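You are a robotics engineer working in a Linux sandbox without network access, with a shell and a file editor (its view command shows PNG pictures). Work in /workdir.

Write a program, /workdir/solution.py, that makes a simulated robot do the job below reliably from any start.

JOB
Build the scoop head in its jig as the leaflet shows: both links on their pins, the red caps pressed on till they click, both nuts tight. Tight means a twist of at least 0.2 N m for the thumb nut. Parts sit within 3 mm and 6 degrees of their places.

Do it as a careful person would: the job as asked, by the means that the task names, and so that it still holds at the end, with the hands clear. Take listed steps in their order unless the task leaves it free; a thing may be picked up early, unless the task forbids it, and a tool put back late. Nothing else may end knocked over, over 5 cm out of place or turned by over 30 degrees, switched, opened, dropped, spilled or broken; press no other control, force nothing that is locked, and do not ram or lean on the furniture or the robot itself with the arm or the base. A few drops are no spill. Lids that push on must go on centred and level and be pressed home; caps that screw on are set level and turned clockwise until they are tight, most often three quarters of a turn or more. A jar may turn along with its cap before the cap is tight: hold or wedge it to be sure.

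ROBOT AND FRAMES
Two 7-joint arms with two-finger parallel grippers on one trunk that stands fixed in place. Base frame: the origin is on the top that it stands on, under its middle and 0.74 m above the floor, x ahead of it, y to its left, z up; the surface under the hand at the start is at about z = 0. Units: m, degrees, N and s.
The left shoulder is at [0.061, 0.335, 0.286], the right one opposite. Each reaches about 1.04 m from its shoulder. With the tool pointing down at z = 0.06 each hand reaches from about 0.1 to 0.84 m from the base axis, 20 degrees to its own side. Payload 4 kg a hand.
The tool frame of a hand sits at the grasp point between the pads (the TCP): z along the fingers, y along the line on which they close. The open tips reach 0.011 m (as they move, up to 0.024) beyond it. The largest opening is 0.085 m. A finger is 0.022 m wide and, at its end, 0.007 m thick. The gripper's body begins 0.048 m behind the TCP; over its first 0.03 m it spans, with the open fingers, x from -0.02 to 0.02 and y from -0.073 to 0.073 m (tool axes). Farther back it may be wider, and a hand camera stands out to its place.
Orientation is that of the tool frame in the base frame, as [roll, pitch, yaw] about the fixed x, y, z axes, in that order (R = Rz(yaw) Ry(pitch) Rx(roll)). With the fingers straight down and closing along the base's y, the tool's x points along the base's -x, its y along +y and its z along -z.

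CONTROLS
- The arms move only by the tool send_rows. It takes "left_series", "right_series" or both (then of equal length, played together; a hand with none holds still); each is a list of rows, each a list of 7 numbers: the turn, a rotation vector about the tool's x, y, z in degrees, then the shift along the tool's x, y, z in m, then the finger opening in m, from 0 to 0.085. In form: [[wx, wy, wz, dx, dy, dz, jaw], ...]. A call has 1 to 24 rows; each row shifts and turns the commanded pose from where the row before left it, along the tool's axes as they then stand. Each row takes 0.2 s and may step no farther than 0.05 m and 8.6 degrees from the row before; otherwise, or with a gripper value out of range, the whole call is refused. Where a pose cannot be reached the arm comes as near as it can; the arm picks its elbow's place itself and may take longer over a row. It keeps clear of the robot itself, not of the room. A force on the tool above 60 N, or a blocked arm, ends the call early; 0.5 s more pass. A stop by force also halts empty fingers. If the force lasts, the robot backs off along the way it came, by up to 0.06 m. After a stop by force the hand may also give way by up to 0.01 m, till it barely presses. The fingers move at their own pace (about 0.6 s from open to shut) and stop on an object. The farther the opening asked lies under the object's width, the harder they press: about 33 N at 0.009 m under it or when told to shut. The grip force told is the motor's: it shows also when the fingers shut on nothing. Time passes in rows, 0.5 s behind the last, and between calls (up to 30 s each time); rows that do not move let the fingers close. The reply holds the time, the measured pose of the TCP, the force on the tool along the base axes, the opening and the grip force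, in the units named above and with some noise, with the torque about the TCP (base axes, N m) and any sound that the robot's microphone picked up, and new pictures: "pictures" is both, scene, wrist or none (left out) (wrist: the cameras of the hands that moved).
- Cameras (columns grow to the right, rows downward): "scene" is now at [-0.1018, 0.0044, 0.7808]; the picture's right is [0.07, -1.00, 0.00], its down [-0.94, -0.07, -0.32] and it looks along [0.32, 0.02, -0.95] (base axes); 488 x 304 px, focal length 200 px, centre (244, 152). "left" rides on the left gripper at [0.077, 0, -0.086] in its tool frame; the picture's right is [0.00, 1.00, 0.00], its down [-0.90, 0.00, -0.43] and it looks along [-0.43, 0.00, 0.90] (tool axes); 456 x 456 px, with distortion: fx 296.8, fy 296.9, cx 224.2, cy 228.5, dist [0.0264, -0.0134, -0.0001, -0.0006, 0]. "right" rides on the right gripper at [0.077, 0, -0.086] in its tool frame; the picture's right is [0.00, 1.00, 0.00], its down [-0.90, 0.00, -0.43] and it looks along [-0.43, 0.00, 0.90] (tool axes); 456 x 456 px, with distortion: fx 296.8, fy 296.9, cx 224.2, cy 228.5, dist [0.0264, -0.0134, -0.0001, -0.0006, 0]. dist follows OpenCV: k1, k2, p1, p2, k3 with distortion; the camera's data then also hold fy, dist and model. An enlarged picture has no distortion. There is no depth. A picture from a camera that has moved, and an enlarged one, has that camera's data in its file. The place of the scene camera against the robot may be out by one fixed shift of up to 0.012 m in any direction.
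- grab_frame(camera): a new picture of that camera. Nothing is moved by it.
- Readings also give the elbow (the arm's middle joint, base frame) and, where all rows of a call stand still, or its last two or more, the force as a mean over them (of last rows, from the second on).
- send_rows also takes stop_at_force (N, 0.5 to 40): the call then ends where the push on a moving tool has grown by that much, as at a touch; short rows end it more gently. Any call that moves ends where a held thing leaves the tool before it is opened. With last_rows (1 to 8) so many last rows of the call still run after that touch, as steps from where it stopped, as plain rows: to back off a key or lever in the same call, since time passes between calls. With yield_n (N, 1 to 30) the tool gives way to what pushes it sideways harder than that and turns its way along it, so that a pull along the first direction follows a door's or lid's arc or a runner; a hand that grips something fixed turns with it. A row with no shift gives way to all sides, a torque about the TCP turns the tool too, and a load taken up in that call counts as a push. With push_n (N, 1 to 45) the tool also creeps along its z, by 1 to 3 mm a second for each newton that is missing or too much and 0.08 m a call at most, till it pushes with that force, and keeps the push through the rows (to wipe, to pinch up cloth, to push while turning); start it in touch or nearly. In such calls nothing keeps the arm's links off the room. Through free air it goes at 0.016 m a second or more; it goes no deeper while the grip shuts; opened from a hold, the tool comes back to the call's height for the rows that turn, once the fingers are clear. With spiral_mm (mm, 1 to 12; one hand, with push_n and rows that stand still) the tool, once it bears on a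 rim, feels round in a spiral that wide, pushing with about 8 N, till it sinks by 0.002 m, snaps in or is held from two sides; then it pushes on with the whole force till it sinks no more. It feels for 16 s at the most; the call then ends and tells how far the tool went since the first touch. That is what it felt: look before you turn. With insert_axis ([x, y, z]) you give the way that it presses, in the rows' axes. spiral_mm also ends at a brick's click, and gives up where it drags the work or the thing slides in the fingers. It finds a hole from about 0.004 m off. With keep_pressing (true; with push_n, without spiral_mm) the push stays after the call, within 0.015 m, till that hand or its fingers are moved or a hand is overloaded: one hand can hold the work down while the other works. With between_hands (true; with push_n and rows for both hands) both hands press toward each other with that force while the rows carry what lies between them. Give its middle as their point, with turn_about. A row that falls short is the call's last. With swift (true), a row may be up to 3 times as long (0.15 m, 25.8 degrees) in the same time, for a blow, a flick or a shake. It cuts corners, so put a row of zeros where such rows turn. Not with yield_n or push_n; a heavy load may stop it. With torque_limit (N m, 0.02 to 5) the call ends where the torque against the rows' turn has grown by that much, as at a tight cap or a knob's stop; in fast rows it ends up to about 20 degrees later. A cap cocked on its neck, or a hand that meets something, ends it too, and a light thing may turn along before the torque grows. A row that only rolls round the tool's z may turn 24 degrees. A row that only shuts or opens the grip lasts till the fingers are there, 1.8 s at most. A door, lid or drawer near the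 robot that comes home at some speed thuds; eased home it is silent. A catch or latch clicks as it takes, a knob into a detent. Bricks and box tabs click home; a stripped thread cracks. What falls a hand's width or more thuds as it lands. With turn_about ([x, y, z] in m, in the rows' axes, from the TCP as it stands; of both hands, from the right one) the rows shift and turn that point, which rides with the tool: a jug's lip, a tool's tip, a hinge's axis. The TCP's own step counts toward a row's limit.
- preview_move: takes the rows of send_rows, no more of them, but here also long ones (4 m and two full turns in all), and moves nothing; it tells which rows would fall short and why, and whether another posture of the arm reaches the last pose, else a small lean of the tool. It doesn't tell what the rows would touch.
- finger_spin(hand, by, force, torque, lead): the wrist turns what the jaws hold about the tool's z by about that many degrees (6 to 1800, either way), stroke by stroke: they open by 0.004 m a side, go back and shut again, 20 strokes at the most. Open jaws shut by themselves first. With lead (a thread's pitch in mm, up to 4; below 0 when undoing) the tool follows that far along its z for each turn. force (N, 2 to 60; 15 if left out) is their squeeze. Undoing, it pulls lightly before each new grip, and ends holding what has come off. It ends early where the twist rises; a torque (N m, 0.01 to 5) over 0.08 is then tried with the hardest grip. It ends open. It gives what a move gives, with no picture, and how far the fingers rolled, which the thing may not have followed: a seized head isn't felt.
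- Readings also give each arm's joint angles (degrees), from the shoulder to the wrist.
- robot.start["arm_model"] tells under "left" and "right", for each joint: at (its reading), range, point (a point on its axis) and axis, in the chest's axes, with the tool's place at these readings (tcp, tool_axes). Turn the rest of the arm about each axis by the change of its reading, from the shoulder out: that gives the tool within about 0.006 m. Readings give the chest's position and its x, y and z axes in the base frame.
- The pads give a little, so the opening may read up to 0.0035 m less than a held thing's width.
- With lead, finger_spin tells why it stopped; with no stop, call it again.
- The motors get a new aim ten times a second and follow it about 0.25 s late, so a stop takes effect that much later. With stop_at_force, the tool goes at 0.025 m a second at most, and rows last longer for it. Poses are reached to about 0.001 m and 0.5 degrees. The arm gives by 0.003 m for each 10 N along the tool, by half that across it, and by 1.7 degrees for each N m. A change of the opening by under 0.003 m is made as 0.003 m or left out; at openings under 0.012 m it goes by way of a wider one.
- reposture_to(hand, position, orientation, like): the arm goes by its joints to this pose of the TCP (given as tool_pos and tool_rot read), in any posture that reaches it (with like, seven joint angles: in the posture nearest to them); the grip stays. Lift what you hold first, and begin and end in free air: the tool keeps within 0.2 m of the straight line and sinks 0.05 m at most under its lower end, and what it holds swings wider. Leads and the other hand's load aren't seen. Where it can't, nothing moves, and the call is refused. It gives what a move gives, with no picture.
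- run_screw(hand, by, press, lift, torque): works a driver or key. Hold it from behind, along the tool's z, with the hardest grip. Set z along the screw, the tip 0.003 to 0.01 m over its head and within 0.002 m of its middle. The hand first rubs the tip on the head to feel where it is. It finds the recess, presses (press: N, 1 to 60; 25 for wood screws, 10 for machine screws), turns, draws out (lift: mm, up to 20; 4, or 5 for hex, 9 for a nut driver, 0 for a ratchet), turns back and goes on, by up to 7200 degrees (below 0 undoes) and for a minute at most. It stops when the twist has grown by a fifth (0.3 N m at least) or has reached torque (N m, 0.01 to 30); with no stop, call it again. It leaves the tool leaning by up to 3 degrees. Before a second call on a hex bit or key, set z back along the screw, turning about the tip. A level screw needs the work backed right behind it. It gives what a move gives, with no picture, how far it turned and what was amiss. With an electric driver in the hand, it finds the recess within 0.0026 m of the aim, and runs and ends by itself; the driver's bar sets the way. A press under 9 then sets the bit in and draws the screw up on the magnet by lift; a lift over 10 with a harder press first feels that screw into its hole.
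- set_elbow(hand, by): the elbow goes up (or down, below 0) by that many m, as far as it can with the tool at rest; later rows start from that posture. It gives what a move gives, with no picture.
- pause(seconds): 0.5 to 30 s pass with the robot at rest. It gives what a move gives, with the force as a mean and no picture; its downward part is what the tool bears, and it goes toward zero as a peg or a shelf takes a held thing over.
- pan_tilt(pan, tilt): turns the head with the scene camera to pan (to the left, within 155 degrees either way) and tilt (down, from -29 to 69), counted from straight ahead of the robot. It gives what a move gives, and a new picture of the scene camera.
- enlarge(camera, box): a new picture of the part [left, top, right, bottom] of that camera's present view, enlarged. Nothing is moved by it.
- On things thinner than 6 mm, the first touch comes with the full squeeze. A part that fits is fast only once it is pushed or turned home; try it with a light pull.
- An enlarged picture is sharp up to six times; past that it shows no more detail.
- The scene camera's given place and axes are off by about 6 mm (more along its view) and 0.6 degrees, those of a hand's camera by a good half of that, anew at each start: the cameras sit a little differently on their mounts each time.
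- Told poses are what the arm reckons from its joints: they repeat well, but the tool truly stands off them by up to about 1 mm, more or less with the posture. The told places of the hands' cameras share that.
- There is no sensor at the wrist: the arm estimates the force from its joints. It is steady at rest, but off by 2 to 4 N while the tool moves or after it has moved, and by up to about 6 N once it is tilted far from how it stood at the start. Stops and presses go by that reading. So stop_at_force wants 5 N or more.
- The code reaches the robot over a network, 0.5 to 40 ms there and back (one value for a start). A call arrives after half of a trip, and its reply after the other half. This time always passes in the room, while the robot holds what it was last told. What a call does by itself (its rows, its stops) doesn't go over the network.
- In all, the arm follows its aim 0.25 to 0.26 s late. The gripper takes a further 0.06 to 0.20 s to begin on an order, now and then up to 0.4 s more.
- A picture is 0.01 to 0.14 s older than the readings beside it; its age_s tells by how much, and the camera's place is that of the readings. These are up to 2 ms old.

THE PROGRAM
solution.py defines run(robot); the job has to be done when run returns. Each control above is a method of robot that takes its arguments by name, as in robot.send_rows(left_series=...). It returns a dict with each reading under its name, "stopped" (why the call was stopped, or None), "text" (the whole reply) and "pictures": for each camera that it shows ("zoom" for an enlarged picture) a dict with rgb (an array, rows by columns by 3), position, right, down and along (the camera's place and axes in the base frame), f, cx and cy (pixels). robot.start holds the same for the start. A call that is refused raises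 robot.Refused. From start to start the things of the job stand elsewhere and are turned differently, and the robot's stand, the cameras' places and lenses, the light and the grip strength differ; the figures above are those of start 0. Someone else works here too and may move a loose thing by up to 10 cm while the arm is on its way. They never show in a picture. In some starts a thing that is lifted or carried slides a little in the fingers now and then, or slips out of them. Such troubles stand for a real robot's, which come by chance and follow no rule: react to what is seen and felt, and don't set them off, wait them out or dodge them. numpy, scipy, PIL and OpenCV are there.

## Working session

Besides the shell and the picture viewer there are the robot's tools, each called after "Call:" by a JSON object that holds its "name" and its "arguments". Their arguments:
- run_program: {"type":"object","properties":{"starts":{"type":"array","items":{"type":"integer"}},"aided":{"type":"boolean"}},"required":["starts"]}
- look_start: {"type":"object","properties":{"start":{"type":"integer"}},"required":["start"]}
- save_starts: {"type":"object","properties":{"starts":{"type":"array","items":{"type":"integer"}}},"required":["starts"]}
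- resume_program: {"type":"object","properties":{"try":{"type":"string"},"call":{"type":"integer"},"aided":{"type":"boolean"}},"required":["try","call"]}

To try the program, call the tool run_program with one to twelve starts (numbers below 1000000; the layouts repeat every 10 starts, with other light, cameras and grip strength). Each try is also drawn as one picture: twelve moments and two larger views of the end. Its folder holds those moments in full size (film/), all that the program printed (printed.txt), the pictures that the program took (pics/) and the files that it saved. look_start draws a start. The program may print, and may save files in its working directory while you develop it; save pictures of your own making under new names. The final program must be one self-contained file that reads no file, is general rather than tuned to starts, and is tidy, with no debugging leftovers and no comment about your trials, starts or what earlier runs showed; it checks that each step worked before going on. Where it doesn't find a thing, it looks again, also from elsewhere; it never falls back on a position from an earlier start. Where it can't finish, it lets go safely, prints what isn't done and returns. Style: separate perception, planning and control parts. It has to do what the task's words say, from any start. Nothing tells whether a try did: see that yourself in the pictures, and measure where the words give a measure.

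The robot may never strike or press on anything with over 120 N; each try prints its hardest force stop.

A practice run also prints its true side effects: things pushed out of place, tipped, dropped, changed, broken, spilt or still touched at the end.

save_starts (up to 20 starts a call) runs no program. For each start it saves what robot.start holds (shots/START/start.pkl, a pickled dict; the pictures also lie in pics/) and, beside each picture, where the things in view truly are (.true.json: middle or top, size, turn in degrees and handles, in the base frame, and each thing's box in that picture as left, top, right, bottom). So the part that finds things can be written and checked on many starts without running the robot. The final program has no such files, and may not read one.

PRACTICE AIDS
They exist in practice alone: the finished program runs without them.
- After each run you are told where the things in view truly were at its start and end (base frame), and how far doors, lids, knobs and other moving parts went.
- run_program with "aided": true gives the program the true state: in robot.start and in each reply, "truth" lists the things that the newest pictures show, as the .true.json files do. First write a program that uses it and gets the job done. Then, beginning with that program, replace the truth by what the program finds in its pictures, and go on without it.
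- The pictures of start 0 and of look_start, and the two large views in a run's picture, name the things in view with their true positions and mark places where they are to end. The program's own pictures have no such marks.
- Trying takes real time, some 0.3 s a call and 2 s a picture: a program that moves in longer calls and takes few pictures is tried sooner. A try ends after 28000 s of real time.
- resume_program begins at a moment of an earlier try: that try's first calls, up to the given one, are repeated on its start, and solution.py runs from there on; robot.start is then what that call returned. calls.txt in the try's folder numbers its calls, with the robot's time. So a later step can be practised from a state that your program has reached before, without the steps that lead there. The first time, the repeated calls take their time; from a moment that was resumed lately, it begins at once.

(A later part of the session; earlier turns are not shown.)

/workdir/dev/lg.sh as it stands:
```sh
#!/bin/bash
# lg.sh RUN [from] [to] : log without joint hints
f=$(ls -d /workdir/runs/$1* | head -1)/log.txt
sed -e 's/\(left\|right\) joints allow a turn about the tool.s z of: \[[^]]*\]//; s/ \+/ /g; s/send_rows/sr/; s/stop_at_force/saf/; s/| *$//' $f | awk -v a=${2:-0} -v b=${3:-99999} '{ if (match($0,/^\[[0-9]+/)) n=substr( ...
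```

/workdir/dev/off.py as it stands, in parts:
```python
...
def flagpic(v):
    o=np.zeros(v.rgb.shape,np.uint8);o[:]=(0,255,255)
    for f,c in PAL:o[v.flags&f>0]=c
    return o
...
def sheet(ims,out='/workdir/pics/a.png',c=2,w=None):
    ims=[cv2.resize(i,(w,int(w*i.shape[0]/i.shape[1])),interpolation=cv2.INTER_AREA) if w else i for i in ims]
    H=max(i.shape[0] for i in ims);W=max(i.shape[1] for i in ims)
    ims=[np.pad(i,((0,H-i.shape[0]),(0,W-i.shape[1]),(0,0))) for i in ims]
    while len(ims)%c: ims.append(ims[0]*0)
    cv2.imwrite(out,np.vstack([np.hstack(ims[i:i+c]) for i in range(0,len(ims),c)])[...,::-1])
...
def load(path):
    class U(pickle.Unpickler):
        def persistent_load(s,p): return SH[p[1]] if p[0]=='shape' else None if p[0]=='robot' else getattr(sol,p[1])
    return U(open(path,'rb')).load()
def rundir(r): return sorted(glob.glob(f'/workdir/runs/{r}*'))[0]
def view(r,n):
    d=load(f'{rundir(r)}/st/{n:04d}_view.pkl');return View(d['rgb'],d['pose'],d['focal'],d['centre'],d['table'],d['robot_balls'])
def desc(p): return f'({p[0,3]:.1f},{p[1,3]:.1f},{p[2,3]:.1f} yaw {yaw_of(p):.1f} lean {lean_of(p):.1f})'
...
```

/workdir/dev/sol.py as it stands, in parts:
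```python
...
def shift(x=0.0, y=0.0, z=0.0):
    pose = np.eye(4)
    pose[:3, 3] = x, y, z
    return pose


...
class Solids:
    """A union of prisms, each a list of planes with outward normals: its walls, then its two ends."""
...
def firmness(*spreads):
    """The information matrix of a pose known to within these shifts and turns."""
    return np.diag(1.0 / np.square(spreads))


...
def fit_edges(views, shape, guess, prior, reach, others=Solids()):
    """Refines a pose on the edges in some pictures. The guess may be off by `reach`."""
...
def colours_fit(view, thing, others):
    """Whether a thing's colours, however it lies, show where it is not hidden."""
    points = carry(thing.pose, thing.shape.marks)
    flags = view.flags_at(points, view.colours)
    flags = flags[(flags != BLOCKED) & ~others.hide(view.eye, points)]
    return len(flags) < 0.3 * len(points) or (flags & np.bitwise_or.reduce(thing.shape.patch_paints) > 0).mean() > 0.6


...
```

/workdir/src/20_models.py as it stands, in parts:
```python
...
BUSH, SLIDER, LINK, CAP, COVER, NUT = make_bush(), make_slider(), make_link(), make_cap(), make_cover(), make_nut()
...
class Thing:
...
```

```bash
cd /workdir; W=200 dev/lg.sh 028_start42 150 285 | grep -v '^\[[^]]*\] \. ' | grep -v 'make_way\|search jig' | tail -70; ls runs/028_start42/st | tail -5
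```

```text
[195 342s t=253] fit left jaw [195] (223.2,93.8,21.4 yaw -133.5 lean 0.1) d [-0.1 0.04 0.04 -0. -0.01 0.52] sup 0.81
[195 342s t=253] fit right jaw [195] (203.4,113.6,21.3 yaw -134.9 lean 0.1) d [-0.11 0.01 0.04 -0. -0.01 0.84] sup 0.76
[195 342s t=253] fit right jaw [195] (203.6,113.9,21.7 yaw -134.9 lean 0.2) d [-0.32 -0.01 0.43 -0.01 -0.09 -0.01] sup 0.92
[195 342s t=253] seen_in_place -> True 1.5s
[195 342s t=253] === STEP front bush
[195 342s t=253] search bush
[195 342s t=253] choose (-75.0,0.0,52.0 yaw 0.0 lean 0.0)
[195 345s t=253] choose -> left bush at (280.0,419.1,-0.4 yaw -0.0 lean 0.0) grasp (284.2,421.5,31.0 yaw 30.0 lean 165.0) open 24.0 merit 14 direct False onward False rest 0 goal (251.8,310.1,0.0 yaw 
[195 345s t=253] calibrate left
[195 345s t=253] look_at_part left 
[197 351s t=259] update 0.1 s board -136,-96,-2; nut 40,-529,1; bush 72,-103,5; cover 93,-16,0; nut 268,-204,14; board 500,448,1; cap 483,167,-1; nut 466,230,-0; link 443,455,15; slider 201,323,0; bus
[198 351s t=259] fit_loose bush [198] (281.9,420.0,-0.2 yaw 0.0 lean 0.0) d [0.22 0.31 1.5 0.02 0.06 0. ] sup 0.98
[198 351s t=259] choose (-75.0,0.0,52.0 yaw 0.0 lean 0.0) left
[198 354s t=259] choose -> left bush at (281.9,420.0,-0.2 yaw 0.0 lean 0.0) grasp (286.1,422.5,31.2 yaw 30.0 lean 165.0) open 24.0 merit 14 direct False onward False rest 0 goal (251.8,310.1,0.0 yaw 0
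[198 354s t=259] pick left 
[201 359s t=264] fit_loose bush [201] (281.4,420.2,-0.3 yaw 0.0 lean 0.0) d [-0.44 0.16 -0.12 -0. 0. 0. ] sup 0.98
[201 359s t=264] fit_loose bush [201, 198] (281.8,420.3,0.0 yaw 0.0 lean 0.0) d [ 0.36 0.06 0.32 0.01 0.01 -0. ] sup 0.95
[207 365s t=270] TRUE bush [281. 421. 17.] tilt 0
[208 367s t=272] put_down left (251.8,310.1,0.0 yaw 0.0 lean 0.0)
[209 369s t=273] === INJECT DROP bush (280.3,372.9,144.6 yaw 18.1 lean 165.3)
[210 370s t=274] TRUE bush [315. 307. 13.] tilt 2
[211 371s t=275] !! Trouble the bush slipped out
[211 371s t=275] === STEP front bush
[211 371s t=275] search bush
[227 376s t=275] update 0.3 s nut 40,-529,1; cap 483,167,-1; nut 466,230,-0; link 443,455,15; board 500,451,-0; slider 200,323,-0; board -136,-96,-2; nut 268,-208,0; bush 314,305,-0; cover 109,-79,-0;
[227 377s t=275] suspects 227 0.5 s ['[102. -88. 10.] 8', '[315. 306. 8.] 2']
[227 377s t=275] calibrate left
[227 377s t=275] examine left 
[229 380s t=278] update 0.1 s nut 40,-529,1; cap 483,167,-1; nut 466,230,-0; link 443,455,15; board 500,451,-0; board -136,-96,-2; nut 268,-208,0; cover 109,-79,-0; bush 99,-88,8; slider 201,323,-0; b
[230 381s t=278] fit_fallen bush [230] (316.0,306.1,-0.1 yaw -7.0 lean 0.2) d [ 1.64 0.62 -9.12 -0.19 -0.11 -7. ] sup 1.0
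[232 386s t=282] update 0.2 s nut 40,-529,1; link 443,455,15; board 500,451,-0; board -136,-96,-2; cover 109,-79,-0; bush 99,-88,8; bush 72,-124,6; slider 201,324,-0; cap 485,166,-1; bush 317,305,-2; 
[233 387s t=282] fit_fallen bush [233, 230] (316.4,306.4,-0.5 yaw 173.0 lean 0.9) d [ 0.39 0.26 -9.87 -1.25 -0.34 173. ] sup 1.0
[236 394s t=288] update 0.1 s nut 40,-529,1; board -136,-96,-2; cover 109,-79,-0; bush 99,-88,8; bush 72,-124,6; cap 485,166,-1; nut 467,232,0; nut 270,-194,1; board 501,449,0; slider 200,324,0; bush 
[237 396s t=288] fit_fallen bush [237, 233, 230] (316.1,306.2,-0.4 yaw 80.0 lean 0.9) d [-0.15 -0.15 -9.4 -0.8 -0.56 80. ] sup 0.98
[237 396s t=288] calibrate right
[237 396s t=288] examine right 
[239 399s t=291] update 0.1 s nut 40,-529,1; board -136,-96,-2; cap 485,166,-1; nut 467,232,0; nut 270,-194,1; board 501,449,0; slider 200,324,0; link 446,466,16; nut 188,534,21; bush 316,306,-0; cove
[240 400s t=291] fit_fallen bush [240] (99.4,-89.1,9.1 yaw 0.0 lean 0.2) d [ 0.14 -1.15 -8.19 0.15 0.08 0. ] sup 0.99
[245 413s t=304] TRUE link [-176. -54. 19.] tilt 0
[245 413s t=304] TRUE pin cap [-123. -2. 7.] tilt 90
[245 413s t=304] update 0.1 s nut 40,-529,1; cap 485,166,-1; nut 467,232,0; nut 270,-194,1; board 501,449,0; slider 200,324,0; link 446,466,16; nut 188,534,21; bush 316,306,-0; board -141,-97,-2; cove
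[246 415s t=304] fit_fallen bush [246, 240] (100.1,-88.1,5.8 yaw 20.0 lean 1.2) d [ 0.68 1.03 -12.77 1.2 -0.21 20. ] sup 0.89
[250 422s t=311] update 0.1 s nut 40,-529,1; cap 485,166,-1; nut 467,232,0; nut 270,-194,1; board 501,449,0; slider 200,324,0; link 446,466,16; nut 188,534,21; bush 316,306,-0; link -165,-56,14; board
[251 423s t=311] fit_fallen bush [251, 246, 240] (100.4,-88.3,5.7 yaw -160.0 lean 1.1) d [ 0.31 0.05 -9.67 1.33 0.68 -160. ] sup 0.8
[251 423s t=311] !! Trouble the bush is not where it seemed to be
[254 432s t=320] update 0.1 s nut 40,-529,1; board 501,449,0; slider 200,324,0; link 446,466,16; nut 188,534,21; link -165,-56,14; board -138,-96,0; cover 109,-80,-0; bush 98,-89,7; cap 483,166,-1; nu
[254 433s t=320] suspects 254 0.4 s ['[316. 306. 9.] 2', '[219. 40. 10.] 26']
[254 433s t=320] calibrate left
[254 433s t=320] examine left 
[256 437s t=322] update 0.2 s nut 40,-529,1; board 501,449,0; link 446,466,16; nut 188,534,21; link -165,-56,14; board -138,-96,0; cover 109,-80,-0; bush 98,-89,7; cap 483,166,-1; nut 467,231,0; nut 2
[257 438s t=322] fit_fallen bush [257] (315.8,305.8,-1.1 yaw 20.0 lean 0.2) d [ -5.37 -2.28 -10.28 -0.06 -0.16 20. ] sup 1.0
[262 453s t=336] update 0.1 s nut 40,-529,1; nut 188,534,21; link -165,-56,14; board -138,-96,0; cover 109,-80,-0; bush 98,-89,7; cap 483,166,-1; nut 467,231,0; nut 270,-205,1; slider 201,323,-0; boar
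[263 455s t=336] fit_fallen bush [263, 257] (315.9,306.0,-0.6 yaw -7.0 lean 0.2) d [ 0.1 0.28 -8.99 -0.19 -0.12 -7. ] sup 1.0
[268 472s t=350] update 0.2 s nut 40,-529,1; nut 188,534,21; link -165,-56,14; board -138,-96,0; cover 109,-80,-0; bush 98,-89,7; nut 270,-205,1; board 498,450,1; link 444,466,15; slider 202,324,0; bu
[269 474s t=350] fit_fallen bush [269, 263, 257] (316.3,306.3,-0.4 yaw -160.0 lean 1.1) d [ 0.4 0.26 -9.38 1.53 0.45 -159.99] sup 0.99
[269 474s t=350] calibrate left
[269 474s t=350] examine left 
[271 479s t=355] update 0.1 s nut 40,-529,1; nut 188,534,21; link -165,-56,14; board -138,-96,0; nut 270,-205,1; board 498,450,1; link 444,466,15; slider 202,324,0; cap 483,168,-0; nut 461,237,0; slid
[272 480s t=355] fit_fallen bush [272] (215.9,42.5,2.3 yaw 119.1 lean 26.3) d [ -2.95 2.61 -7.65 25.2 -19.06 115.95] sup 0.89
[281 502s t=375] update 0.1 s nut 40,-529,1; nut 188,534,21; link -165,-56,14; board -138,-96,0; board 498,450,1; link 444,466,15; slider 202,324,0; slider 154,-410,-2; bush 316,306,-0; cover 110,-80,
[282 503s t=375] fit_fallen bush [282, 272] (216.3,41.9,2.5 yaw 119.0 lean 24.7) d [ -1.25 3.28 -8.29 23.52 -18.05 116.22] sup 0.52
[284 508s t=379] update 0.1 s nut 40,-529,1; nut 188,534,21; link -165,-56,14; board -138,-96,0; board 498,450,1; link 444,466,15; slider 202,324,0; slider 154,-410,-2; bush 316,306,-0; cover 110,-80,
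[285 509s t=379] fit_fallen bush [285, 282, 272] (223.6,54.5,-0.6 yaw 7.0 lean 1.6) d [ 5.84 16.35 -11.76 -0.55 -1.47 7.01] sup 0.97
[285 509s t=379] choose (-75.0,0.0,52.0 yaw 0.0 lean 0.0)
[285 513s t=379] !! Trouble no way was found to take the bush
[285 513s t=379] === STEP front bush
[285 513s t=379] search bush
[285 513s t=379] choose (-75.0,0.0,52.0 yaw 0.0 lean 0.0)
[285 517s t=379] !! Trouble no way was found to take the bush
[285 517s t=379] stand_back
0285_job_front_bush.pkl
0285_view.pkl
0288_job_front_bush.pkl
0290_job_front_bush.pkl
0292_job_front_bush.pkl
```

```bash
cd /workdir; sed -n '1,379p' src/30_perception.py
```

```text
# =============================================================================
# Perception
# =============================================================================

TABLE_TINT = np.array([0.71, 0.87, 1.0], np.float32)


def table_colour(rgb):
    """The colour of the blue table top, which serves as the camera's white balance."""
    pixels = rgb[::4, ::4].reshape(-1, 3).astype(np.float32) + 1
    pixels = pixels[pixels[:, 2] > 0.6 * np.median(pixels[:, 2])]
    blueness = np.log(pixels[:, 2] / pixels[:, 0])
    return np.median(pixels[abs(blueness - np.percentile(blueness, 93)) < 0.1], axis=0)


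def colour_flags(rgb, table):
    """For each pixel, the colours that it may be, as bits."""
    image = cv2.GaussianBlur(rgb.astype(np.float32), (0, 0), 0.7) * (TABLE_TINT / table)
    r, g, b = cv2.split(image + np.float32(0.01))
    most, least = np.maximum(np.maximum(r, g), b), np.minimum(np.minimum(r, g), b)
    bluish = (b > 1.19 * r) & (b < 1.85 * r) & (b > 1.03 * g) & (g > 1.05 * r)

    def spread(values):
        small = cv2.resize(values.astype(np.float32), (32, 32), interpolation=cv2.INTER_AREA)
        return cv2.resize(cv2.GaussianBlur(small, (0, 0), 2), rgb.shape[1::-1])

    sample = bluish & (b > 0.4)
    level = most * (spread(sample) + 0.02) / (spread(sample * b) + 0.02)
    warmth, hue = (r - b) / r, (g - b) / np.maximum(r - b, 1e-3)
    neutral = most - least < 0.17 * most + 0.01
    blue, green = bluish & (level > 0.42), (g > 1.2 * np.maximum(r, b)) & (level > 0.15)
    lit = level > 0.13
    tests = {
        BLUE: blue, NOT_BLUE: ~blue, GREEN: green,
        NEUTRAL: neutral, PALE: neutral & (level > 0.75), WHITE: neutral & (level > 1.1),
        DARK: (level < 0.42) & (most - least < 0.13) | neutral & (level < 0.66),
        RED: lit & (g < 0.6 * r) & (warmth > 0.4) & (hue < 0.17),
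        ORANGE: lit & (warmth > 0.5) & (hue >= 0.17) & (hue < 0.47),
        YELLOW: lit & (hue < 1.2) & (warmth > 0.36) & (hue > np.maximum(0.5, 0.86 - 0.45 * warmth)),
        WOOD: (level > 0.3) & (warmth > 0.22) & (warmth < 0.68) & (hue > 0.4) & (hue < 0.72),
    }
    flags = np.zeros(rgb.shape[:2], np.uint16)
    for flag, test in tests.items():
        flags |= test * np.uint16(flag)
    return flags


def without_lines(mask, width):
    """The mask, less all that is thinner than this many pixels."""
    brush = cv2.getStructuringElement(cv2.MORPH_ELLIPSE, (int(width) | 1,) * 2)
    return cv2.morphologyEx(mask.astype(np.uint8), cv2.MORPH_OPEN, brush)


class View:
    """A picture without distortion, the camera's pose and the robot's parts in front of it."""

    def __init__(self, rgb, pose, focal, centre, table, robot_balls):
        self.rgb, self.pose, self.focal, self.centre = rgb, pose, focal, np.asarray(centre, float)
        self.table, self.size = table, np.array(rgb.shape[1::-1])
        self.robot_balls = robot_balls[carry(inv(pose), robot_balls[:, :3])[:, 2] > 0]
        self.robot_balls = self.robot_balls[np.linalg.norm(self.robot_balls[:, :3] - self.eye, axis=1)
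                                            > self.robot_balls[:, 3] + 1]

    @property
    def eye(self):
        return self.pose[:3, 3]

    def project(self, points):
        seen = (points - self.eye) @ self.pose[:3, :3]
        return self.centre + self.focal * seen[..., :2] / np.maximum(seen[..., 2:], 1.0)

    def ground(self, pixels, z=0.0):
        """Where the rays through these pixels meet the level z."""
        rays = at_height((np.atleast_2d(pixels) - self.centre) / self.focal, 1) @ self.pose[:3, :3].T
        return self.eye + rays * (z - self.eye[2]) / np.minimum(rays[:, 2:], -1e-3)

    def scale(self, point):
        """Pixels for each millimetre at that point."""
        return self.focal / max(1.0, (point - self.eye) @ self.pose[:3, 2])

    def contains(self, pixels, border=0):
        return ((pixels >= border) & (pixels <= self.size - 1 - border)).all(-1)

    @cached_property
    def flags(self):
        return self.colours.copy()

    @cached_property
    def colours(self):
        flags = colour_flags(self.rgb, self.table)
        ring = circle(0, 0, 1, 10)
        for *middle, radius in self.robot_balls:
            ray = middle - self.eye
            distance = np.linalg.norm(ray)
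            if ray @ self.pose[:3, 2] > max(1.2 * radius, 0.3 * distance):
                across = np.linalg.svd(ray[None])[2][1:]
                self._block(flags, middle + ring @ across * radius / math.sqrt(1 - (radius / distance) ** 2))
        return flags

    def _block(self, flags, points):
        pixels = np.clip(self.project(points), -2e4, 2e4)
        cv2.fillConvexPoly(flags, cv2.convexHull(np.round(pixels).astype(np.int32)), BLOCKED)

    def blank_out(self, thing, margin):
        """Leaves a known thing out of the search for others."""
        outward = np.sign(thing.shape.corners - thing.shape.centre)
        points = carry(thing.pose, thing.shape.corners + margin * outward)
        points = points[(points - self.eye) @ self.pose[:3, 2] > 5]
        if len(points) > 2:
            self._block(self.flags, points)

    def flags_at(self, points, flags=None):
        pixels = self.project(points)
        u, v = np.moveaxis(np.clip(np.round(pixels), 0, self.size - 1).astype(int), -1, 0)
        return np.where(self.contains(pixels), (self.flags if flags is None else flags)[v, u], BLOCKED)

    def blobs(self, paint, z, thinnest=0.0):
        """The middle, at height z, and the area of each patch of a colour."""
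        mask = without_lines(self.flags & paint > 0, thinnest * self.scale(self.ground(self.size / 2)[0]))
        _, _, stats, middles = cv2.connectedComponentsWithStats(mask)
        big = np.flatnonzero(stats[1:, cv2.CC_STAT_AREA] >= 10) + 1
        return [(point, area / self.scale(point) ** 2) for point, area
                in zip(self.ground(middles[big], z), stats[big, cv2.CC_STAT_AREA])]


# ---- finding things by their colours ----------------------------------------

def colour_scores(view, shape, poses):
    """How well the shape's colours agree with the picture at each pose, from 0 to 1."""
    points = shape.marks @ poses[:, :3, :3].transpose(0, 2, 1) + poses[:, None, :3, 3]
    flags = view.flags_at(points)
    return np.where(flags == BLOCKED, 0.5, flags & shape.mark_paints > 0).mean(1)


def search_colours(view, shape, anchor, span, rest=np.eye(4)):
    """The pose, resting like `rest` with the anchor near that point, whose colours agree best."""
    offset = carry(rest, shape.anchor)[:2]
    upright = lean_of(rest) < 1
    period = shape.symmetry if upright else 360
    step, turn_step = shape.grain, min(20.0, math.degrees(1.5 * shape.grain / shape.radius))

    def best_of(middle, reach, step, yaws):
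        ticks = np.arange(-round(reach / step), round(reach / step) + 1) * step
        places = middle + np.array(list(itertools.product(ticks, ticks)))
        found = []
        for yaw in yaws:
            poses = np.tile(turn(2, yaw) @ shift(*-offset) @ rest, (len(places), 1, 1))
            poses[:, :2, 3] += places
            scores = colour_scores(view, shape, poses)
            place = places[scores >= scores.max() - 1e-9].mean(0)
            found.append((scores.max(), yaw, place))
        return max(found, key=lambda item: item[0])

    _, yaw, place = best_of(anchor[:2], span, step, np.arange(0, period or 1, turn_step))
    guesses = [yaw, yaw + 180] if period == 360 else [yaw]
    nudges = np.array([0, -1, 1, -2, 2, -3, 3] if period else [0]) * turn_step / 3
    _, yaw, place = max((best_of(place, step * 4 / 3, step / 3, guess + nudges) for guess in guesses),
                        key=lambda item: item[0])
    return flat(*place, 0, yaw) @ shift(*-offset) @ rest


def colour_match(view, thing):
    """The share of a thing that is in view, and how surely that share shows it."""
    shape = thing.shape
    flags = view.flags_at(carry(thing.pose, shape.marks))
    seen = flags != BLOCKED
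    if not seen.any():
        return 0.0, 0.0
    inside = (flags & shape.mark_paints > 0)[seen].mean()
    hull = cv2.convexHull(carry(thing.pose, shape.corners)[:, :2].astype(np.float32))[:, 0]
    outward = hull - hull.mean(0)
    outward *= (3 + shape.grain) / np.hypot(*outward.T)[:, None]
    around = at_height(hull + outward, thing.centre[2])
    around = np.r_[around, (around + np.roll(around, 1, 0)) / 2]
    flags = view.flags_at(around[~thing.solids.grown(2).hide(view.eye, around)])
    spill = (flags & CLUES[shape][0] > 0).mean() if len(flags) else 0.0
    return float(seen.mean()), float(inside - max(0.0, spill - 0.25))


# ---- measuring things by their edges ----------------------------------------

@dataclass
class Fit:
    pose: np.ndarray
    information: np.ndarray     # what the pictures alone tell of a step in the thing's frame
    support: float              # the share of the expected edges that were found


def firmness(*spreads):
    """The information matrix of a pose known to within these shifts and turns."""
    return np.diag(1.0 / np.square(spreads))


def seek_edges(view, pixels, normals, reach):
    """For each pixel the offset along its normal of the likeliest edge, and its contrast."""
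    step = max(0.5, reach / 10)
    ticks = np.arange(-round(reach / step) - 2, round(reach / step) + 3) * step
    low = np.clip(pixels.min(0) - 2 * reach - 6, 0, view.size - 2).astype(int)
    high = np.clip(pixels.max(0) + 2 * reach + 6, 0, view.size).astype(int)
    image = np.sqrt(view.rgb[low[1]:high[1], low[0]:high[0]].astype(np.float32) + 8) * 16
    image = cv2.GaussianBlur(image, (0, 0), max(0.7, 0.9 * step))
    tangents = normals[:, ::-1] * (-1, 1)
    profiles = 0
    for aside in (-3 * step, 0, 3 * step):
        spots = ((pixels - low + aside * tangents)[:, None] + ticks[:, None] * normals[:, None]).astype(np.float32)
        profiles += cv2.remap(image, spots, None, cv2.INTER_CUBIC, borderMode=cv2.BORDER_REPLICATE) / 3
    slopes = np.linalg.norm(profiles[:, 2:] - profiles[:, :-2], axis=2)
    before, here, after = slopes[:, :-2], slopes[:, 1:-1], slopes[:, 2:]
    merit = ((here >= before) & (here > after)) * here * np.exp(-0.5 * (ticks[2:-2] / (0.6 * reach)) ** 2)
    best = np.arange(len(pixels)), merit.argmax(1)
    bend = np.minimum(before[best] - 2 * here[best] + after[best], -1e-6)
    offsets = ticks[2:-2][best[1]] + step * np.clip(0.5 * (before[best] - after[best]) / bend, -1, 1)
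    return offsets, here[best] * (merit[best] > 0)


def match_edges(view, shape, pose, reach, others):
    """Pairs the shape's visible edge samples with edges of the picture."""
    eye = carry(inv(pose), view.eye)
    edges = shape.edges_from(eye)
    edges = edges[~shape.solids.grown(-0.15).hide(eye, edges[:, :3])]
    points = carry(pose, edges[:, :3])
    pixels = view.project(points)
    scale = view.scale(carry(pose, shape.centre))
    along = (view.project(points + 0.1 * edges[:, 3:6] @ pose[:3, :3].T) - pixels) / 0.1
    length = np.hypot(*along.T)
    keep = view.contains(pixels, 4) & (length > 0.2 * scale)
    keep[keep] = ~(others.hide(view.eye, points[keep]) | balls_hide(view.robot_balls, view.eye, points[keep]))
    if keep.sum() < 6:
        return None
    normals = along[keep][:, ::-1] * (-1, 1) / length[keep, None]
    window = max(1.5, reach * scale)
    offsets, contrast = seek_edges(view, pixels[keep], normals, window)
    weights = edges[keep, 6] * np.minimum(length[keep] / scale, 1)
    trust = np.clip((contrast - 2) / 8, 0, 1)
    return dict(view=view, points=edges[keep, :3], normals=normals, weights=weights, trust=trust, scale=scale,
                targets=pixels[keep] + offsets[:, None] * normals, window=window)


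def edge_errors(match, pose):
    """The pixel errors of matched edges, and how they change with a step in the thing's frame."""
    view, normals = match["view"], match["normals"]
    relative = inv(view.pose) @ pose
    seen = carry(relative, match["points"])
    flat_seen = seen[:, :2] / seen[:, 2:]
    errors = ((view.centre + view.focal * flat_seen - match["targets"]) * normals).sum(1)
    pull = (np.c_[normals, -(normals * flat_seen).sum(1)] * view.focal / seen[:, 2:]) @ relative[:3, :3]
    return errors, np.c_[pull, np.radians(np.cross(match["points"], pull))]


def fit_edges(views, shape, guess, prior, reach, others=Solids()):
    """Refines a pose on the edges in some pictures. The guess may be off by `reach`."""
    pose, information, support = guess, np.zeros((6, 6)), 0.0
    others = others.grown(0.3)
    for window in (reach, reach / 2, max(reach / 4, 0.6), 0.6):
        matches = [match for view in views if (match := match_edges(view, shape, pose, window, others))]
        if not matches:
            return Fit(guess, np.zeros((6, 6)), 0.0)
        for _ in range(4):
            information, gradient, found, expected = np.zeros((6, 6)), np.zeros(6), 0.0, 0.0
            for match in matches:
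                errors, slopes = edge_errors(match, pose)
                noise = math.hypot(0.4, shape.roughness * match["scale"])
                agreement = match["trust"] / (1 + (errors / max(noise, match["window"] / 4)) ** 2)
                weights = match["weights"] * agreement / noise ** 2 * min(1.0, 30 / match["weights"].sum())
                information += slopes.T @ (slopes * weights[:, None])
                gradient += slopes.T @ (errors * weights)
                found += match["weights"] @ ((abs(errors) < 2 * noise) & (match["trust"] > 0.15))
                expected += match["weights"].sum()
            pose = pose @ from_step(-np.linalg.solve(information + prior,
                                                     gradient + prior @ to_step(inv(guess) @ pose)))
            support = found / expected
    return Fit(pose, information, support)


# ---- finding how a thing lies from its outline ------------------------------

def lookalikes(shape, things):
    """The things that have the shape's colour."""
    return [thing for thing in things if thing.shape.patch_paints[0] == shape.patch_paints[0]]


def outline_planes(view, shape, paint, middle, known):
    """The planes through the eye that touch the patch of a colour round a point, facing outward."""
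    count, ray = 48, middle - view.eye
    spacing = (1.2 * shape.radius + 20) / count
    ticks = np.arange(-count, count + 1) * spacing
    across = np.linalg.svd(ray[None])[2][1:]
    rays = ray + np.stack(np.meshgrid(ticks, ticks, indexing="ij"), -1) @ across
    flags = view.flags_at(view.eye + rays, view.colours)
    shown, unknown = flags & paint > 0, flags == BLOCKED
    unknown[shown] = solids_of(lookalikes(shape, known)).grown(1).hide(view.eye, view.eye + 1.6 * rays[shown])
    mask = cv2.morphologyEx((shown & ~unknown).astype(np.uint8), cv2.MORPH_CLOSE, np.ones((3, 3)))
    size = round(0.26 * shape.sizes[0] / spacing)
    mask = without_lines(mask, size)
    labels = cv2.connectedComponents(mask)[1]
    nearness = np.exp(-(ticks[:, None] ** 2 + ticks ** 2) / shape.radius ** 2)
    sizes = np.bincount(labels.ravel(), (nearness * mask).ravel())
    cells = np.argwhere((sizes > 0.2 * sizes.max())[labels])
    if len(cells) < 20:
        return np.empty((0, 4))
    ways = circle(0, 0, 1, 20)
    ends = tuple(cells[(cells @ ways.T).argmax(0)].T)
    cut = cv2.dilate(np.pad(unknown[1:-1, 1:-1], 1, constant_values=True).astype(np.uint8), np.ones((size + 4,) * 2))
    outward = ways @ across
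    normals = outward - ray * ((outward * rays[ends]).sum(1) / (ray @ ray))[:, None]
    normals /= np.linalg.norm(normals, axis=1)[:, None]
    return np.c_[normals, -normals @ view.eye][cut[ends] == 0]


def fit_between(planes, shape, rotations, middle):
    """For each rotation, the pose that fits best between the planes and the table, and by how much it misses."""
    def reach(normals, corners):
        return ((normals @ rotations).astype(np.float32) @ (corners - shape.centre).T.astype(np.float32)).max(2)

    down = np.array([(0, 0, -1.0)] * 3)
    normals = np.r_[planes[:, :3], down]
    gaps = -np.c_[planes @ (*middle, 1) + reach(planes[:, :3], shape.painted_corners),
                  reach(down, shape.corners) - middle[2]]
    weights, slack = np.ones_like(gaps), 0.03 * shape.radius + 0.5
    for _ in range(4):
        stiffness = np.einsum("nj,ja,jb->nab", weights, normals, normals, optimize=True) + 0.02 * np.eye(3)
        steps = np.linalg.solve(stiffness, ((weights * gaps) @ normals)[..., None])[..., 0]
        errors = (gaps - steps @ normals.T) / slack
        weights = 1 / (1 + errors ** 2)
        weights[errors[:, -1] < 0, -3:] = 5
    poses = np.tile(np.eye(4), (len(rotations), 1, 1))
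    poses[:, :3, :3], poses[:, :3, 3] = rotations, middle + steps - rotations @ shape.centre
    return poses, np.log1p(errors[:, :-2] ** 2).mean(1)


def outline_guesses(views, shape, paint, middle, known):
    """Unlike poses in which the shape has about the outline that the views show round a point."""
    def best_of(rotations, count, nudges):
        misses = fit_between(planes, shape, rotations, middle)[1]
        for _ in range(count):
            best = rotations[misses.argmin()]
            misses[(rotations * best).sum(1)[:, 0 if shape.symmetry else 2:].min(1) > 0.92] = np.inf
            for size in (5, 2):
                nearby = Rotation.from_rotvec(size * nudges, degrees=True).as_matrix() @ best
                poses, errors = fit_between(planes, shape, nearby, middle)
                best = nearby[errors.argmin()]
            yield poses[errors.argmin()]

    planes = np.concatenate([outline_planes(view, shape, paint, middle, known) for view in views])
    if len(planes) < 6:
        return
    angles = itertools.product(range(0, 360, 15), range(0, 91 if shape.reversible else 181, 15),
                               range(0, shape.symmetry or 1, 15))
    nudges = np.array(list(itertools.product((0, -1, 1), repeat=3)))
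    yield from best_of(Rotation.from_euler("ZYZ", list(angles), degrees=True).as_matrix(), 16, nudges)
    for rest in shape.rests:
        yield from best_of(np.array([turn(2, yaw)[:3, :3] @ rest for yaw in range(0, 360, 10)]), 2, nudges[:3])


def colours_fit(view, thing, others):
    """Whether a thing's colours, however it lies, show where it is not hidden."""
    points = carry(thing.pose, thing.shape.marks)
    flags = view.flags_at(points, view.colours)
    flags = flags[(flags != BLOCKED) & ~others.hide(view.eye, points)]
    return len(flags) < 0.3 * len(points) or (flags & np.bitwise_or.reduce(thing.shape.patch_paints) > 0).mean() > 0.6


def fit_fallen(views, shape, middle, known, guesses=()):
    """Fits a part that may lie in any way at about that point."""
    def refined(pose, reach):
        fit = fit_edges(views, shape.fallen, pose, prior, reach, others)
        corners = carry(fit.pose, shape.corners)
        sunk = -min(corners[:, 2].min(), others.distance(corners).min())
        return replace(fit, support=fit.support - 0.04 * max(0.0, sunk - 1))

    def best(count, poses, reach):
        return sorted((refined(pose, reach) for pose in poses), key=lambda fit: -fit.support)[:count]

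    others = solids_of(known).grown(-1)
    prior, wide = firmness(3, 3, 3, 8, 8, 8 if shape.symmetry else 0.1), 2 + shape.radius / 15
    fits = best(6, [*guesses, *(pose for paint in shape.patch_paints
                                for pose in outline_guesses(views, shape, paint, middle, known))], wide)
    fits += best(3, [fit.pose @ half for fit in fits[:2] for half in shape.half_turns], wide)
    fit = next(iter(best(1, [fit.pose for fit in fits], 1.5)), Fit(shift(*middle), np.zeros((6, 6)), 0.0))
```

```bash
cd /workdir; cat dev/off.py; ls runs/028_start42/ov | tail -12
```

```text
"""offline helpers"""
import pickle,sys,time,numpy as np,cv2
sys.path.insert(0,'/workdir/dev')
from sol import *
np.set_printoptions(precision=1,suppress=True,linewidth=200,legacy='1.25')
def tool_of(r,h):
    T=shift(*np.array(r[h+'_tool_pos'])*1000);T[:3,:3]=Rotation.from_euler('xyz',r[h+'_tool_rot'],degrees=True).as_matrix();return T
def cam_of(p):
    T=shift(*np.array(p['position'])*1000);U,_,V=np.linalg.svd(np.array([p['right'],p['down'],p['along']]).T);T[:3,:3]=U@V;return T
ARMS={h:ArmModel(h,(60,y,286)) for h,y in(('left',330),('right',-330))}
def robot_balls(st):
    b=[MAST]
    for h,a in ARMS.items():
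        T=tool_of(st,h);b+=[a.column,a.limb_balls(T,np.array(st[h+'_elbow'])*1000),carry_balls(T,hand_balls(st[h+'_width']*1000))]
    return np.concatenate(b)
def mosaic(s):
    st,t=pickle.load(open(f'/workdir/runs/011_start{s}/tiles.pkl','rb'))
    im=np.vstack([np.hstack([z['rgb'] for z in t[4*r:4*r+4]]) for r in range(4)])
    return st,View(im,cam_of(t[0]),t[0]['f'],(t[0]['cx']-.5,t[0]['cy']-.5),table_colour(im),robot_balls(st)+(0,0,0,8))
PAL=[(BLUE,(60,90,140)),(NEUTRAL,(130,130,130)),(WOOD,(170,130,80)),(PALE,(230,230,230)),(DARK,(20,20,20)),(GREEN,(0,200,0)),(ORANGE,(255,120,0)),(RED,(255,0,0)),(YELLOW,(255,255,0)),(BLOCKED,(90,0,90))]
def flagpic(v):
    o=np.zeros(v.rgb.shape,np.uint8);o[:]=(0,255,255)
    for f,c in PAL:o[v.flags&f>0]=c
    return o
def draw(v,things,im=None,k=1,col=(255,0,255),label=True):
    if im is None:
        im=cv2.resize(v.rgb,None,fx=k,fy=k,interpolation=cv2.INTER_CUBIC);im=(255*(im/255.)**.7).astype(np.uint8)
    for t in things:
        eye=carry(inv(t.pose),v.eye);e=t.shape.edges_from(eye);e=e[~t.shape.solids.grown(-.15).hide(eye,e[:,:3])]
        for u in v.project(carry(t.pose,e[:,:3])):
            if abs(u).max()<4000: cv2.circle(im,(int(((u[0]+.5)*k-.5)*16),int(((u[1]+.5)*k-.5)*16)),16,col,-1,cv2.LINE_AA,4)
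        u=v.project(t.centre)*k
        if label and abs(u).max()<4000: cv2.putText(im,t.shape.name,(int(u[0])+12,int(u[1])-12),0,.5,(255,255,0),1)
    return im
def sheet(ims,out='/workdir/pics/a.png',c=2,w=None):
    ims=[cv2.resize(i,(w,int(w*i.shape[0]/i.shape[1])),interpolation=cv2.INTER_AREA) if w else i for i in ims]
    H=max(i.shape[0] for i in ims);W=max(i.shape[1] for i in ims)
    ims=[np.pad(i,((0,H-i.shape[0]),(0,W-i.shape[1]),(0,0))) for i in ims]
    while len(ims)%c: ims.append(ims[0]*0)
    cv2.imwrite(out,np.vstack([np.hstack(ims[i:i+c]) for i in range(0,len(ims),c)])[...,::-1])
import sol,glob,os
SH={s.name:s for s in [JIG,BOARD,LEAFLET,*PARTS_LIST]}
def load(path):
    class U(pickle.Unpickler):
        def persistent_load(s,p): return SH[p[1]] if p[0]=='shape' else None if p[0]=='robot' else getattr(sol,p[1])
    return U(open(path,'rb')).load()
def rundir(r): return sorted(glob.glob(f'/workdir/runs/{r}*'))[0]
def view(r,n):
    d=load(f'{rundir(r)}/st/{n:04d}_view.pkl');return View(d['rgb'],d['pose'],d['focal'],d['centre'],d['table'],d['robot_balls'])
def desc(p): return f'({p[0,3]:.1f},{p[1,3]:.1f},{p[2,3]:.1f} yaw {yaw_of(p):.1f} lean {lean_of(p):.1f})'
def crop(v,p,half,size=400,gamma=.7):
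    p=np.array(p,float);u=v.project(p);s=v.scale(p)*half;k=size/2/s
    im=cv2.warpAffine(v.rgb,np.array([[k,0,size/2-u[0]*k],[0,k,size/2-u[1]*k]]),(size,size),flags=cv2.INTER_CUBIC)
    return (255*(im/255.)**gamma).astype(np.uint8)
def views_of(r): return [int(os.path.basename(f)[:4]) for f in sorted(glob.glob(rundir(r)+'/st/*_view.pkl'))]
def seen_in(r,p,first=0,last=9999,least=0):
    out=[]
    for n in views_of(r):
        if first<=n<=last:
            v=view(r,n);p=np.array(p,float)
            if v.contains(v.project(p),15) and v.scale(p)>least and not balls_hide(v.robot_balls,v.eye,p[None])[0]: out.append((n,v))
    return out
def tag(im,t): return cv2.putText(np.ascontiguousarray(im),str(t),(4,16),0,.55,(0,255,0),1)
0256_scene.png
0257_bush.png
0262_scene.png
0263_bush.png
0268_scene.png
0269_bush.png
0271_scene.png
0272_bush.png
0281_scene.png
0282_bush.png
0284_scene.png
0285_bush.png
```

```bash
cd /workdir; python3 - <<'E'
import cv2,numpy as np
r='runs/028_start42/ov/'
ims=[cv2.resize(cv2.imread(r+f),(400,400),interpolation=cv2.INTER_AREA) for f in ('0240_bush.png','0246_bush.png','0251_bush.png','0272_bush.png','0282_bush.png','0285_bush.png')]
cv2.imwrite('pics/a.png',np.vstack([np.hstack(ims[:3]),np.hstack(ims[3:])]))
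E
```

```text
(no output)
```

View /workdir/pics/a.png

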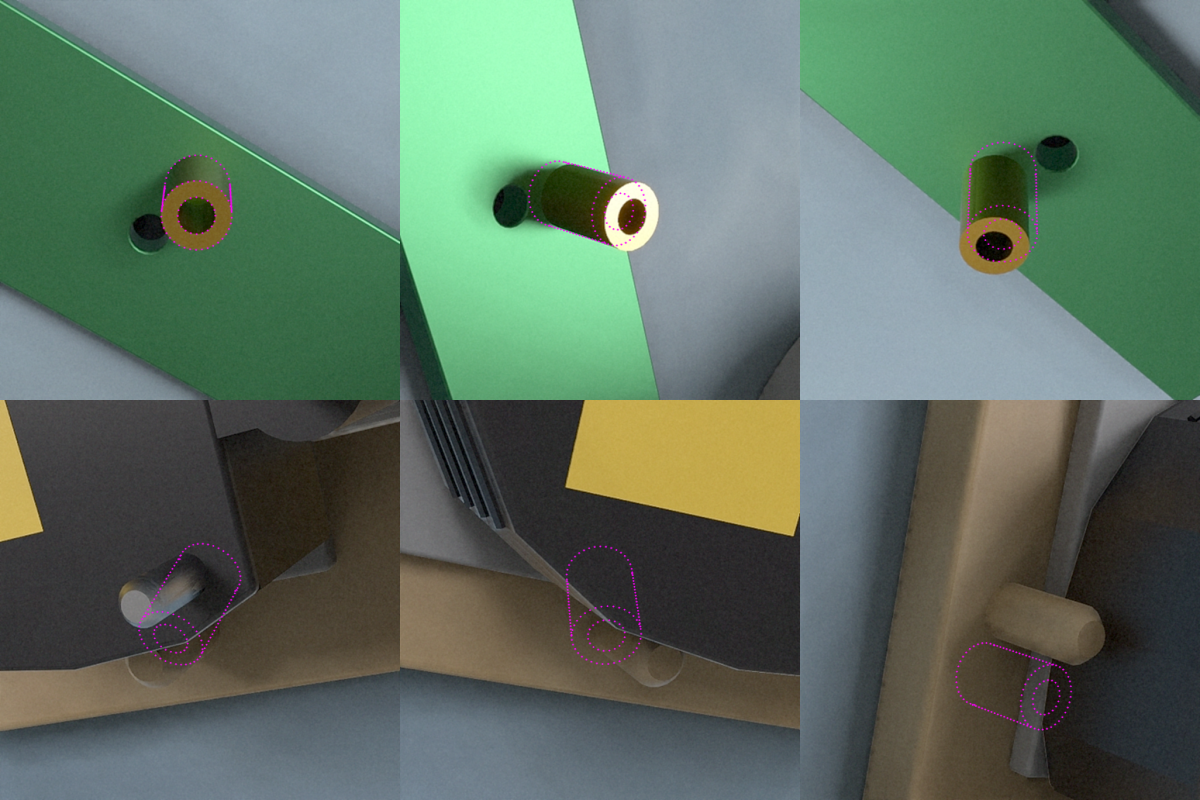

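```bash
cd /workdir/dev; cat > t1.py <<'E'
from off import *
r='028_start42'
vs=[view(r,n) for n in (251,246,240)]
job=load(rundir(r)+'/st/0211_job_front_bush.pkl');sc=job.scene
cov=[t for t in sc.loose if t.shape is COVER][0];print(desc(cov.pose))
for z in (6,8,9):
  for sh in (BUSH,BUSH.fallen):
    f=fit_edges(vs,sh,shift(99.4,-89,z),firmness(3,3,3,8,8,.1),2.7,Solids());print(z,desc(f.pose),round(f.support,2),[round(fit_edges([v],sh,f.pose,firmness(.01,.01,.01,.01,.01,.01),.6).support,2) for v in vs])
for v in vs:
    f=fit_edges([v],BUSH,shift(99.4,-89,8),firmness(3,3,.01,.01,.01,.1),4,Solids());print(desc(f.pose),f.support,v.eye, colours_fit(v,Thing(BUSH,f.pose),Solids()))
sheet([flagpic(v) for v in vs],c=3,w=300)
E
python3 t1.py; W=250 ./lg.sh 028_start42 | grep calib\ ; grep -n "patch_paints\|painted_corners" ../src/20_models.py
```

```text
(109.2,-80.2,0.1 yaw -76.2 lean 0.2)
6 (100.6,-88.2,8.1 yaw -0.1 lean 3.8) 0.54 [0.34, 0.41, 0.93]
6 (100.4,-88.2,8.1 yaw -0.0 lean 3.0) 0.72 [0.6, 0.72, 0.89]
8 (99.1,-87.9,8.6 yaw 0.0 lean 0.7) 0.55 [0.42, 0.98, 0.26]
8 (99.0,-87.9,8.6 yaw 0.0 lean 0.5) 0.86 [1.0, 1.0, 0.56]
9 (99.0,-87.9,8.5 yaw 0.0 lean 0.7) 0.58 [0.47, 0.99, 0.28]
9 (99.0,-87.9,8.6 yaw 0.0 lean 0.6) 0.85 [1.0, 1.0, 0.56]
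(98.5,-88.5,8.0 yaw 0.0 lean 0.0) 1.0 [166.2  23.9 203. ] False
(98.9,-87.8,8.0 yaw 0.0 lean 0.0) 0.9917682620422156 [ 238.8 -146.9  200.1] False
(99.6,-89.0,8.0 yaw -0.0 lean 0.0) 0.9788998530401738 [  57.  -129.1  238.5] True
[29 36s t=24] calib [-1.23 3.11 7.26 0.3 -0.04 0.1 ] (213.1,103.8,0.2 yaw -135.2 lean 0.1) [array([-0.14, -0. , 0.21, -0.03, 0.03, -0. ]), array([ 0.05, 0.2 , -0.13, 0.01, -0.07, -0.07]), array([ 0.45, -0.06, -0.26, 0.04, -0.04, 0.03]), array([-0.32,
[101 130s t=105] calib [-1.46 -1.75 6.3 0.04 0.09 0.08] (213.5,103.9,-0.2 yaw -135.1 lean 0.1) [array([-0.18, -0.05, 0.23, 0.1 , 0.02, 0.05]), array([ 0.29, 0.42, 0.47, 0.13, -0. , 0.05]), array([-0.2 , -0.43, -0.15, -0.08, -0.16, -0.15]), array([ 0.
36:        self.patch_paints = [paint]     # the colours that it shows however it lies, by a strict and a wide measure
38:        self.corners, self.painted_corners, self.marks = np.empty((3, 0, 3))
51:            self.painted_corners = np.r_[self.painted_corners, corners]
133:        middle = (self.painted_corners.min(0) + self.painted_corners.max(0)) / 2
147:        return np.sort(np.ptp(self.painted_corners, axis=0))
208:    shape.patch_paints = [DARK, DARK | NEUTRAL | YELLOW]
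251:    shape.patch_paints = [WHITE, PALE, NEUTRAL]
325:    shape.roughness, shape.patch_paints = 0.25, [DARK, DARK | NEUTRAL]
```

```bash
cd /workdir/dev; W=600 ./lg.sh 028_start42 239 251 | grep update; sed -n 20,150p ../src/20_models.py
```

```text
[239 399s t=291] update 0.1 s nut 40,-529,1; board -136,-96,-2; cap 485,166,-1; nut 467,232,0; nut 270,-194,1; board 501,449,0; slider 200,324,0; link 446,466,16; nut 188,534,21; bush 316,306,-0; cover 110,-81,-0; bush 100,-89,8
[245 413s t=304] update 0.1 s nut 40,-529,1; cap 485,166,-1; nut 467,232,0; nut 270,-194,1; board 501,449,0; slider 200,324,0; link 446,466,16; nut 188,534,21; bush 316,306,-0; board -141,-97,-2; cover 109,-79,-0; link -165,-56,14
[250 422s t=311] update 0.1 s nut 40,-529,1; cap 485,166,-1; nut 467,232,0; nut 270,-194,1; board 501,449,0; slider 200,324,0; link 446,466,16; nut 188,534,21; bush 316,306,-0; link -165,-56,14; board -138,-96,0; cover 109,-80,-0; bush 98,-89,7


class Shape:
    """A rigid thing: its solid pieces, the edges it shows and its colours.

    Its frame lies on its underside with z up. `symmetry` is the least turn
    about z that leaves it the same, or 0 for a round thing. It is put into
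    the jig by `grip`; the spare grips only serve to move it on the table.
    """

    def __init__(self, name, paint, grain, anchor, symmetry=360, grip=None, spare_grips=()):
        self.name, self.paint, self.grain, self.roughness = name, paint, grain, 0.12
        self.anchor, self.symmetry = np.array(anchor, float), symmetry
        self.grip, self.grips = grip, [grip, *spare_grips]
        self.reversible = False     # whether either face may be up
        self.even = False           # whether all edges count alike
        self.patch_paints = [paint]     # the colours that it shows however it lies, by a strict and a wide measure
        self.solids = Solids()
        self.corners, self.painted_corners, self.marks = np.empty((3, 0, 3))
        self.mark_paints = np.empty(0, int)
        self.edges = np.empty((0, 7))    # point, direction, weight
        self.walls, self.domes = [], []

    def __repr__(self):
        return self.name

    def block(self, outline, bottom, top, painted=True):
        corners = np.r_[at_height(outline, bottom), at_height(outline, top)]
        self.solids += Solids.prism(outline, bottom, top)
        self.corners = np.r_[self.corners, corners]
        if painted:
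            self.painted_corners = np.r_[self.painted_corners, corners]

    def mark(self, points, paint=None):
        """Points at which a picture should show a colour."""
        self.marks = np.r_[self.marks, points]
        self.mark_paints = np.r_[self.mark_paints, np.full(len(points), paint or self.paint)]

    def patch(self, x0, x1, y0, y1, z, columns, rows, paint=None):
        grid = itertools.product(np.linspace(x0, x1, columns), np.linspace(y0, y1, rows), [z])
        self.mark(np.array(list(grid)), paint)

    def line(self, start, end, weight=1.0):
        self.edges = np.r_[self.edges, edge_samples(start, end, self.grain / 2, weight)]

    def rim(self, outline, z, weight=1.0, closed=True):
        points = at_height(outline, z)
        for start, end in list(zip(points, np.roll(points, -1, 0)))[:None if closed else -1]:
            self.line(start, end, weight)

    def arc(self, x, y, radius, z, weight=1.0, first=0, last=360):
        count = max(10, int(radius * math.radians(last - first) / self.grain * 2))
        angles = np.radians(first + (np.arange(count) + 0.5) / count * (last - first))
        c, s, one = np.cos(angles), np.sin(angles), np.ones(count)
        samples = np.c_[x + radius * c, y + radius * s, z * one, -s, c, 0 * one, weight * one]
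        self.edges = np.r_[self.edges, samples]

    def wall(self, outline, bottom, top, weight=1.0):
        """An upright wall round a convex outline; where it turns away from the eye, it shows an edge."""
        self.walls.append((outline, Solids.prism(outline, bottom, top).pieces[0][:-2], bottom, top, weight))

    def rod(self, x, y, radius, bottom, top, weight=1.0, bevel=0.0):
        self.block(circle(x, y, radius), bottom, top, painted=not bevel)
        self.wall(circle(x, y, radius, 64), bottom, top - bevel, weight)

    def pin(self, x, y, bottom, top):
        self.rod(x, y, 2.97, bottom, top, 0.7, bevel=2)
        self.arc(x, y, 2, top)

    def dome(self, radius, bottom, top, weight=1.0):
        """The top slice of a ball about the z axis, whose outline depends on the eye."""
        ball = (radius ** 2 + (top - bottom) ** 2) / (2 * (top - bottom))
        self.block(circle(0, 0, 0.62 * radius), bottom, (bottom + top) / 2)
        self.block(circle(0, 0, 0.5, 3), bottom, top)
        self.domes.append((np.array([0, 0, top - ball]), ball, bottom, weight))

    def edges_from(self, eye):
        found = [self.edges]
        for middle, radius, bottom, weight in self.domes:
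            across, ring = np.linalg.svd((eye - middle)[None])[2][1:], circle(0, 0, 1, 60)
            points = middle + radius * ring @ across
            samples = np.c_[points, ring[:, ::-1] * (-1, 1) @ across, np.full(len(ring), weight)]
            found.append(samples[points[:, 2] > bottom + 0.3])
        for outline, planes, bottom, top, weight in self.walls:
            facing = planes @ (*eye, 1) > 0
            found += [edge_samples((*foot, bottom), (*foot, top), self.grain / 2, weight)
                      for foot in outline[facing != np.roll(facing, 1)]]
        edges = np.concatenate(found)
        edges[:, 6] = np.where(self.even, 1.0, edges[:, 6])
        return edges[edges[:, 6] > 0]

    @cached_property
    def fallen(self):
        """The shape as it is sought when any side may be up: all edges count alike and may be a little off."""
        shape = copy.copy(self)
        shape.even, shape.roughness = True, 0.3
        return shape

    @cached_property
    def rests(self):
        """The rotations in which it lies still on a table."""
        faces, downs = ConvexHull(self.corners).equations, []
        for face in faces[np.argsort(-faces @ (*self.centre, 1))]:
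            foot = self.centre - face[:3] * (face @ (*self.centre, 1))
            down = face[:3] if self.symmetry else np.array([math.hypot(*face[:2]), 0, face[2]])
            if (faces @ (*foot, 1)).max() < 1 and all(down @ other < 0.99 for other in downs):
                downs.append(down)
        return [(turn(1, 180 - math.degrees(math.acos(np.clip(z, -1, 1))))
                 @ turn(2, -math.degrees(math.atan2(y, x))))[:3, :3] for x, y, z in downs]

    @cached_property
    def half_turns(self):
        """Half turns about its middle, round its x, y and z axis; its outline hardly tells them apart."""
        middle = (self.painted_corners.min(0) + self.painted_corners.max(0)) / 2
        return [shift(*middle) @ turn(axis, 180) @ shift(*-middle) for axis in range(3)]

    @cached_property
    def centre(self):
        return (self.corners.min(0) + self.corners.max(0)) / 2

    @cached_property
    def radius(self):
        return float(np.linalg.norm(self.corners - self.centre, axis=1).max())

    @cached_property
    def sizes(self):
        """Its thickness, width and length."""
        return np.sort(np.ptp(self.painted_corners, axis=0))

    @cached_property
    def height(self):
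```

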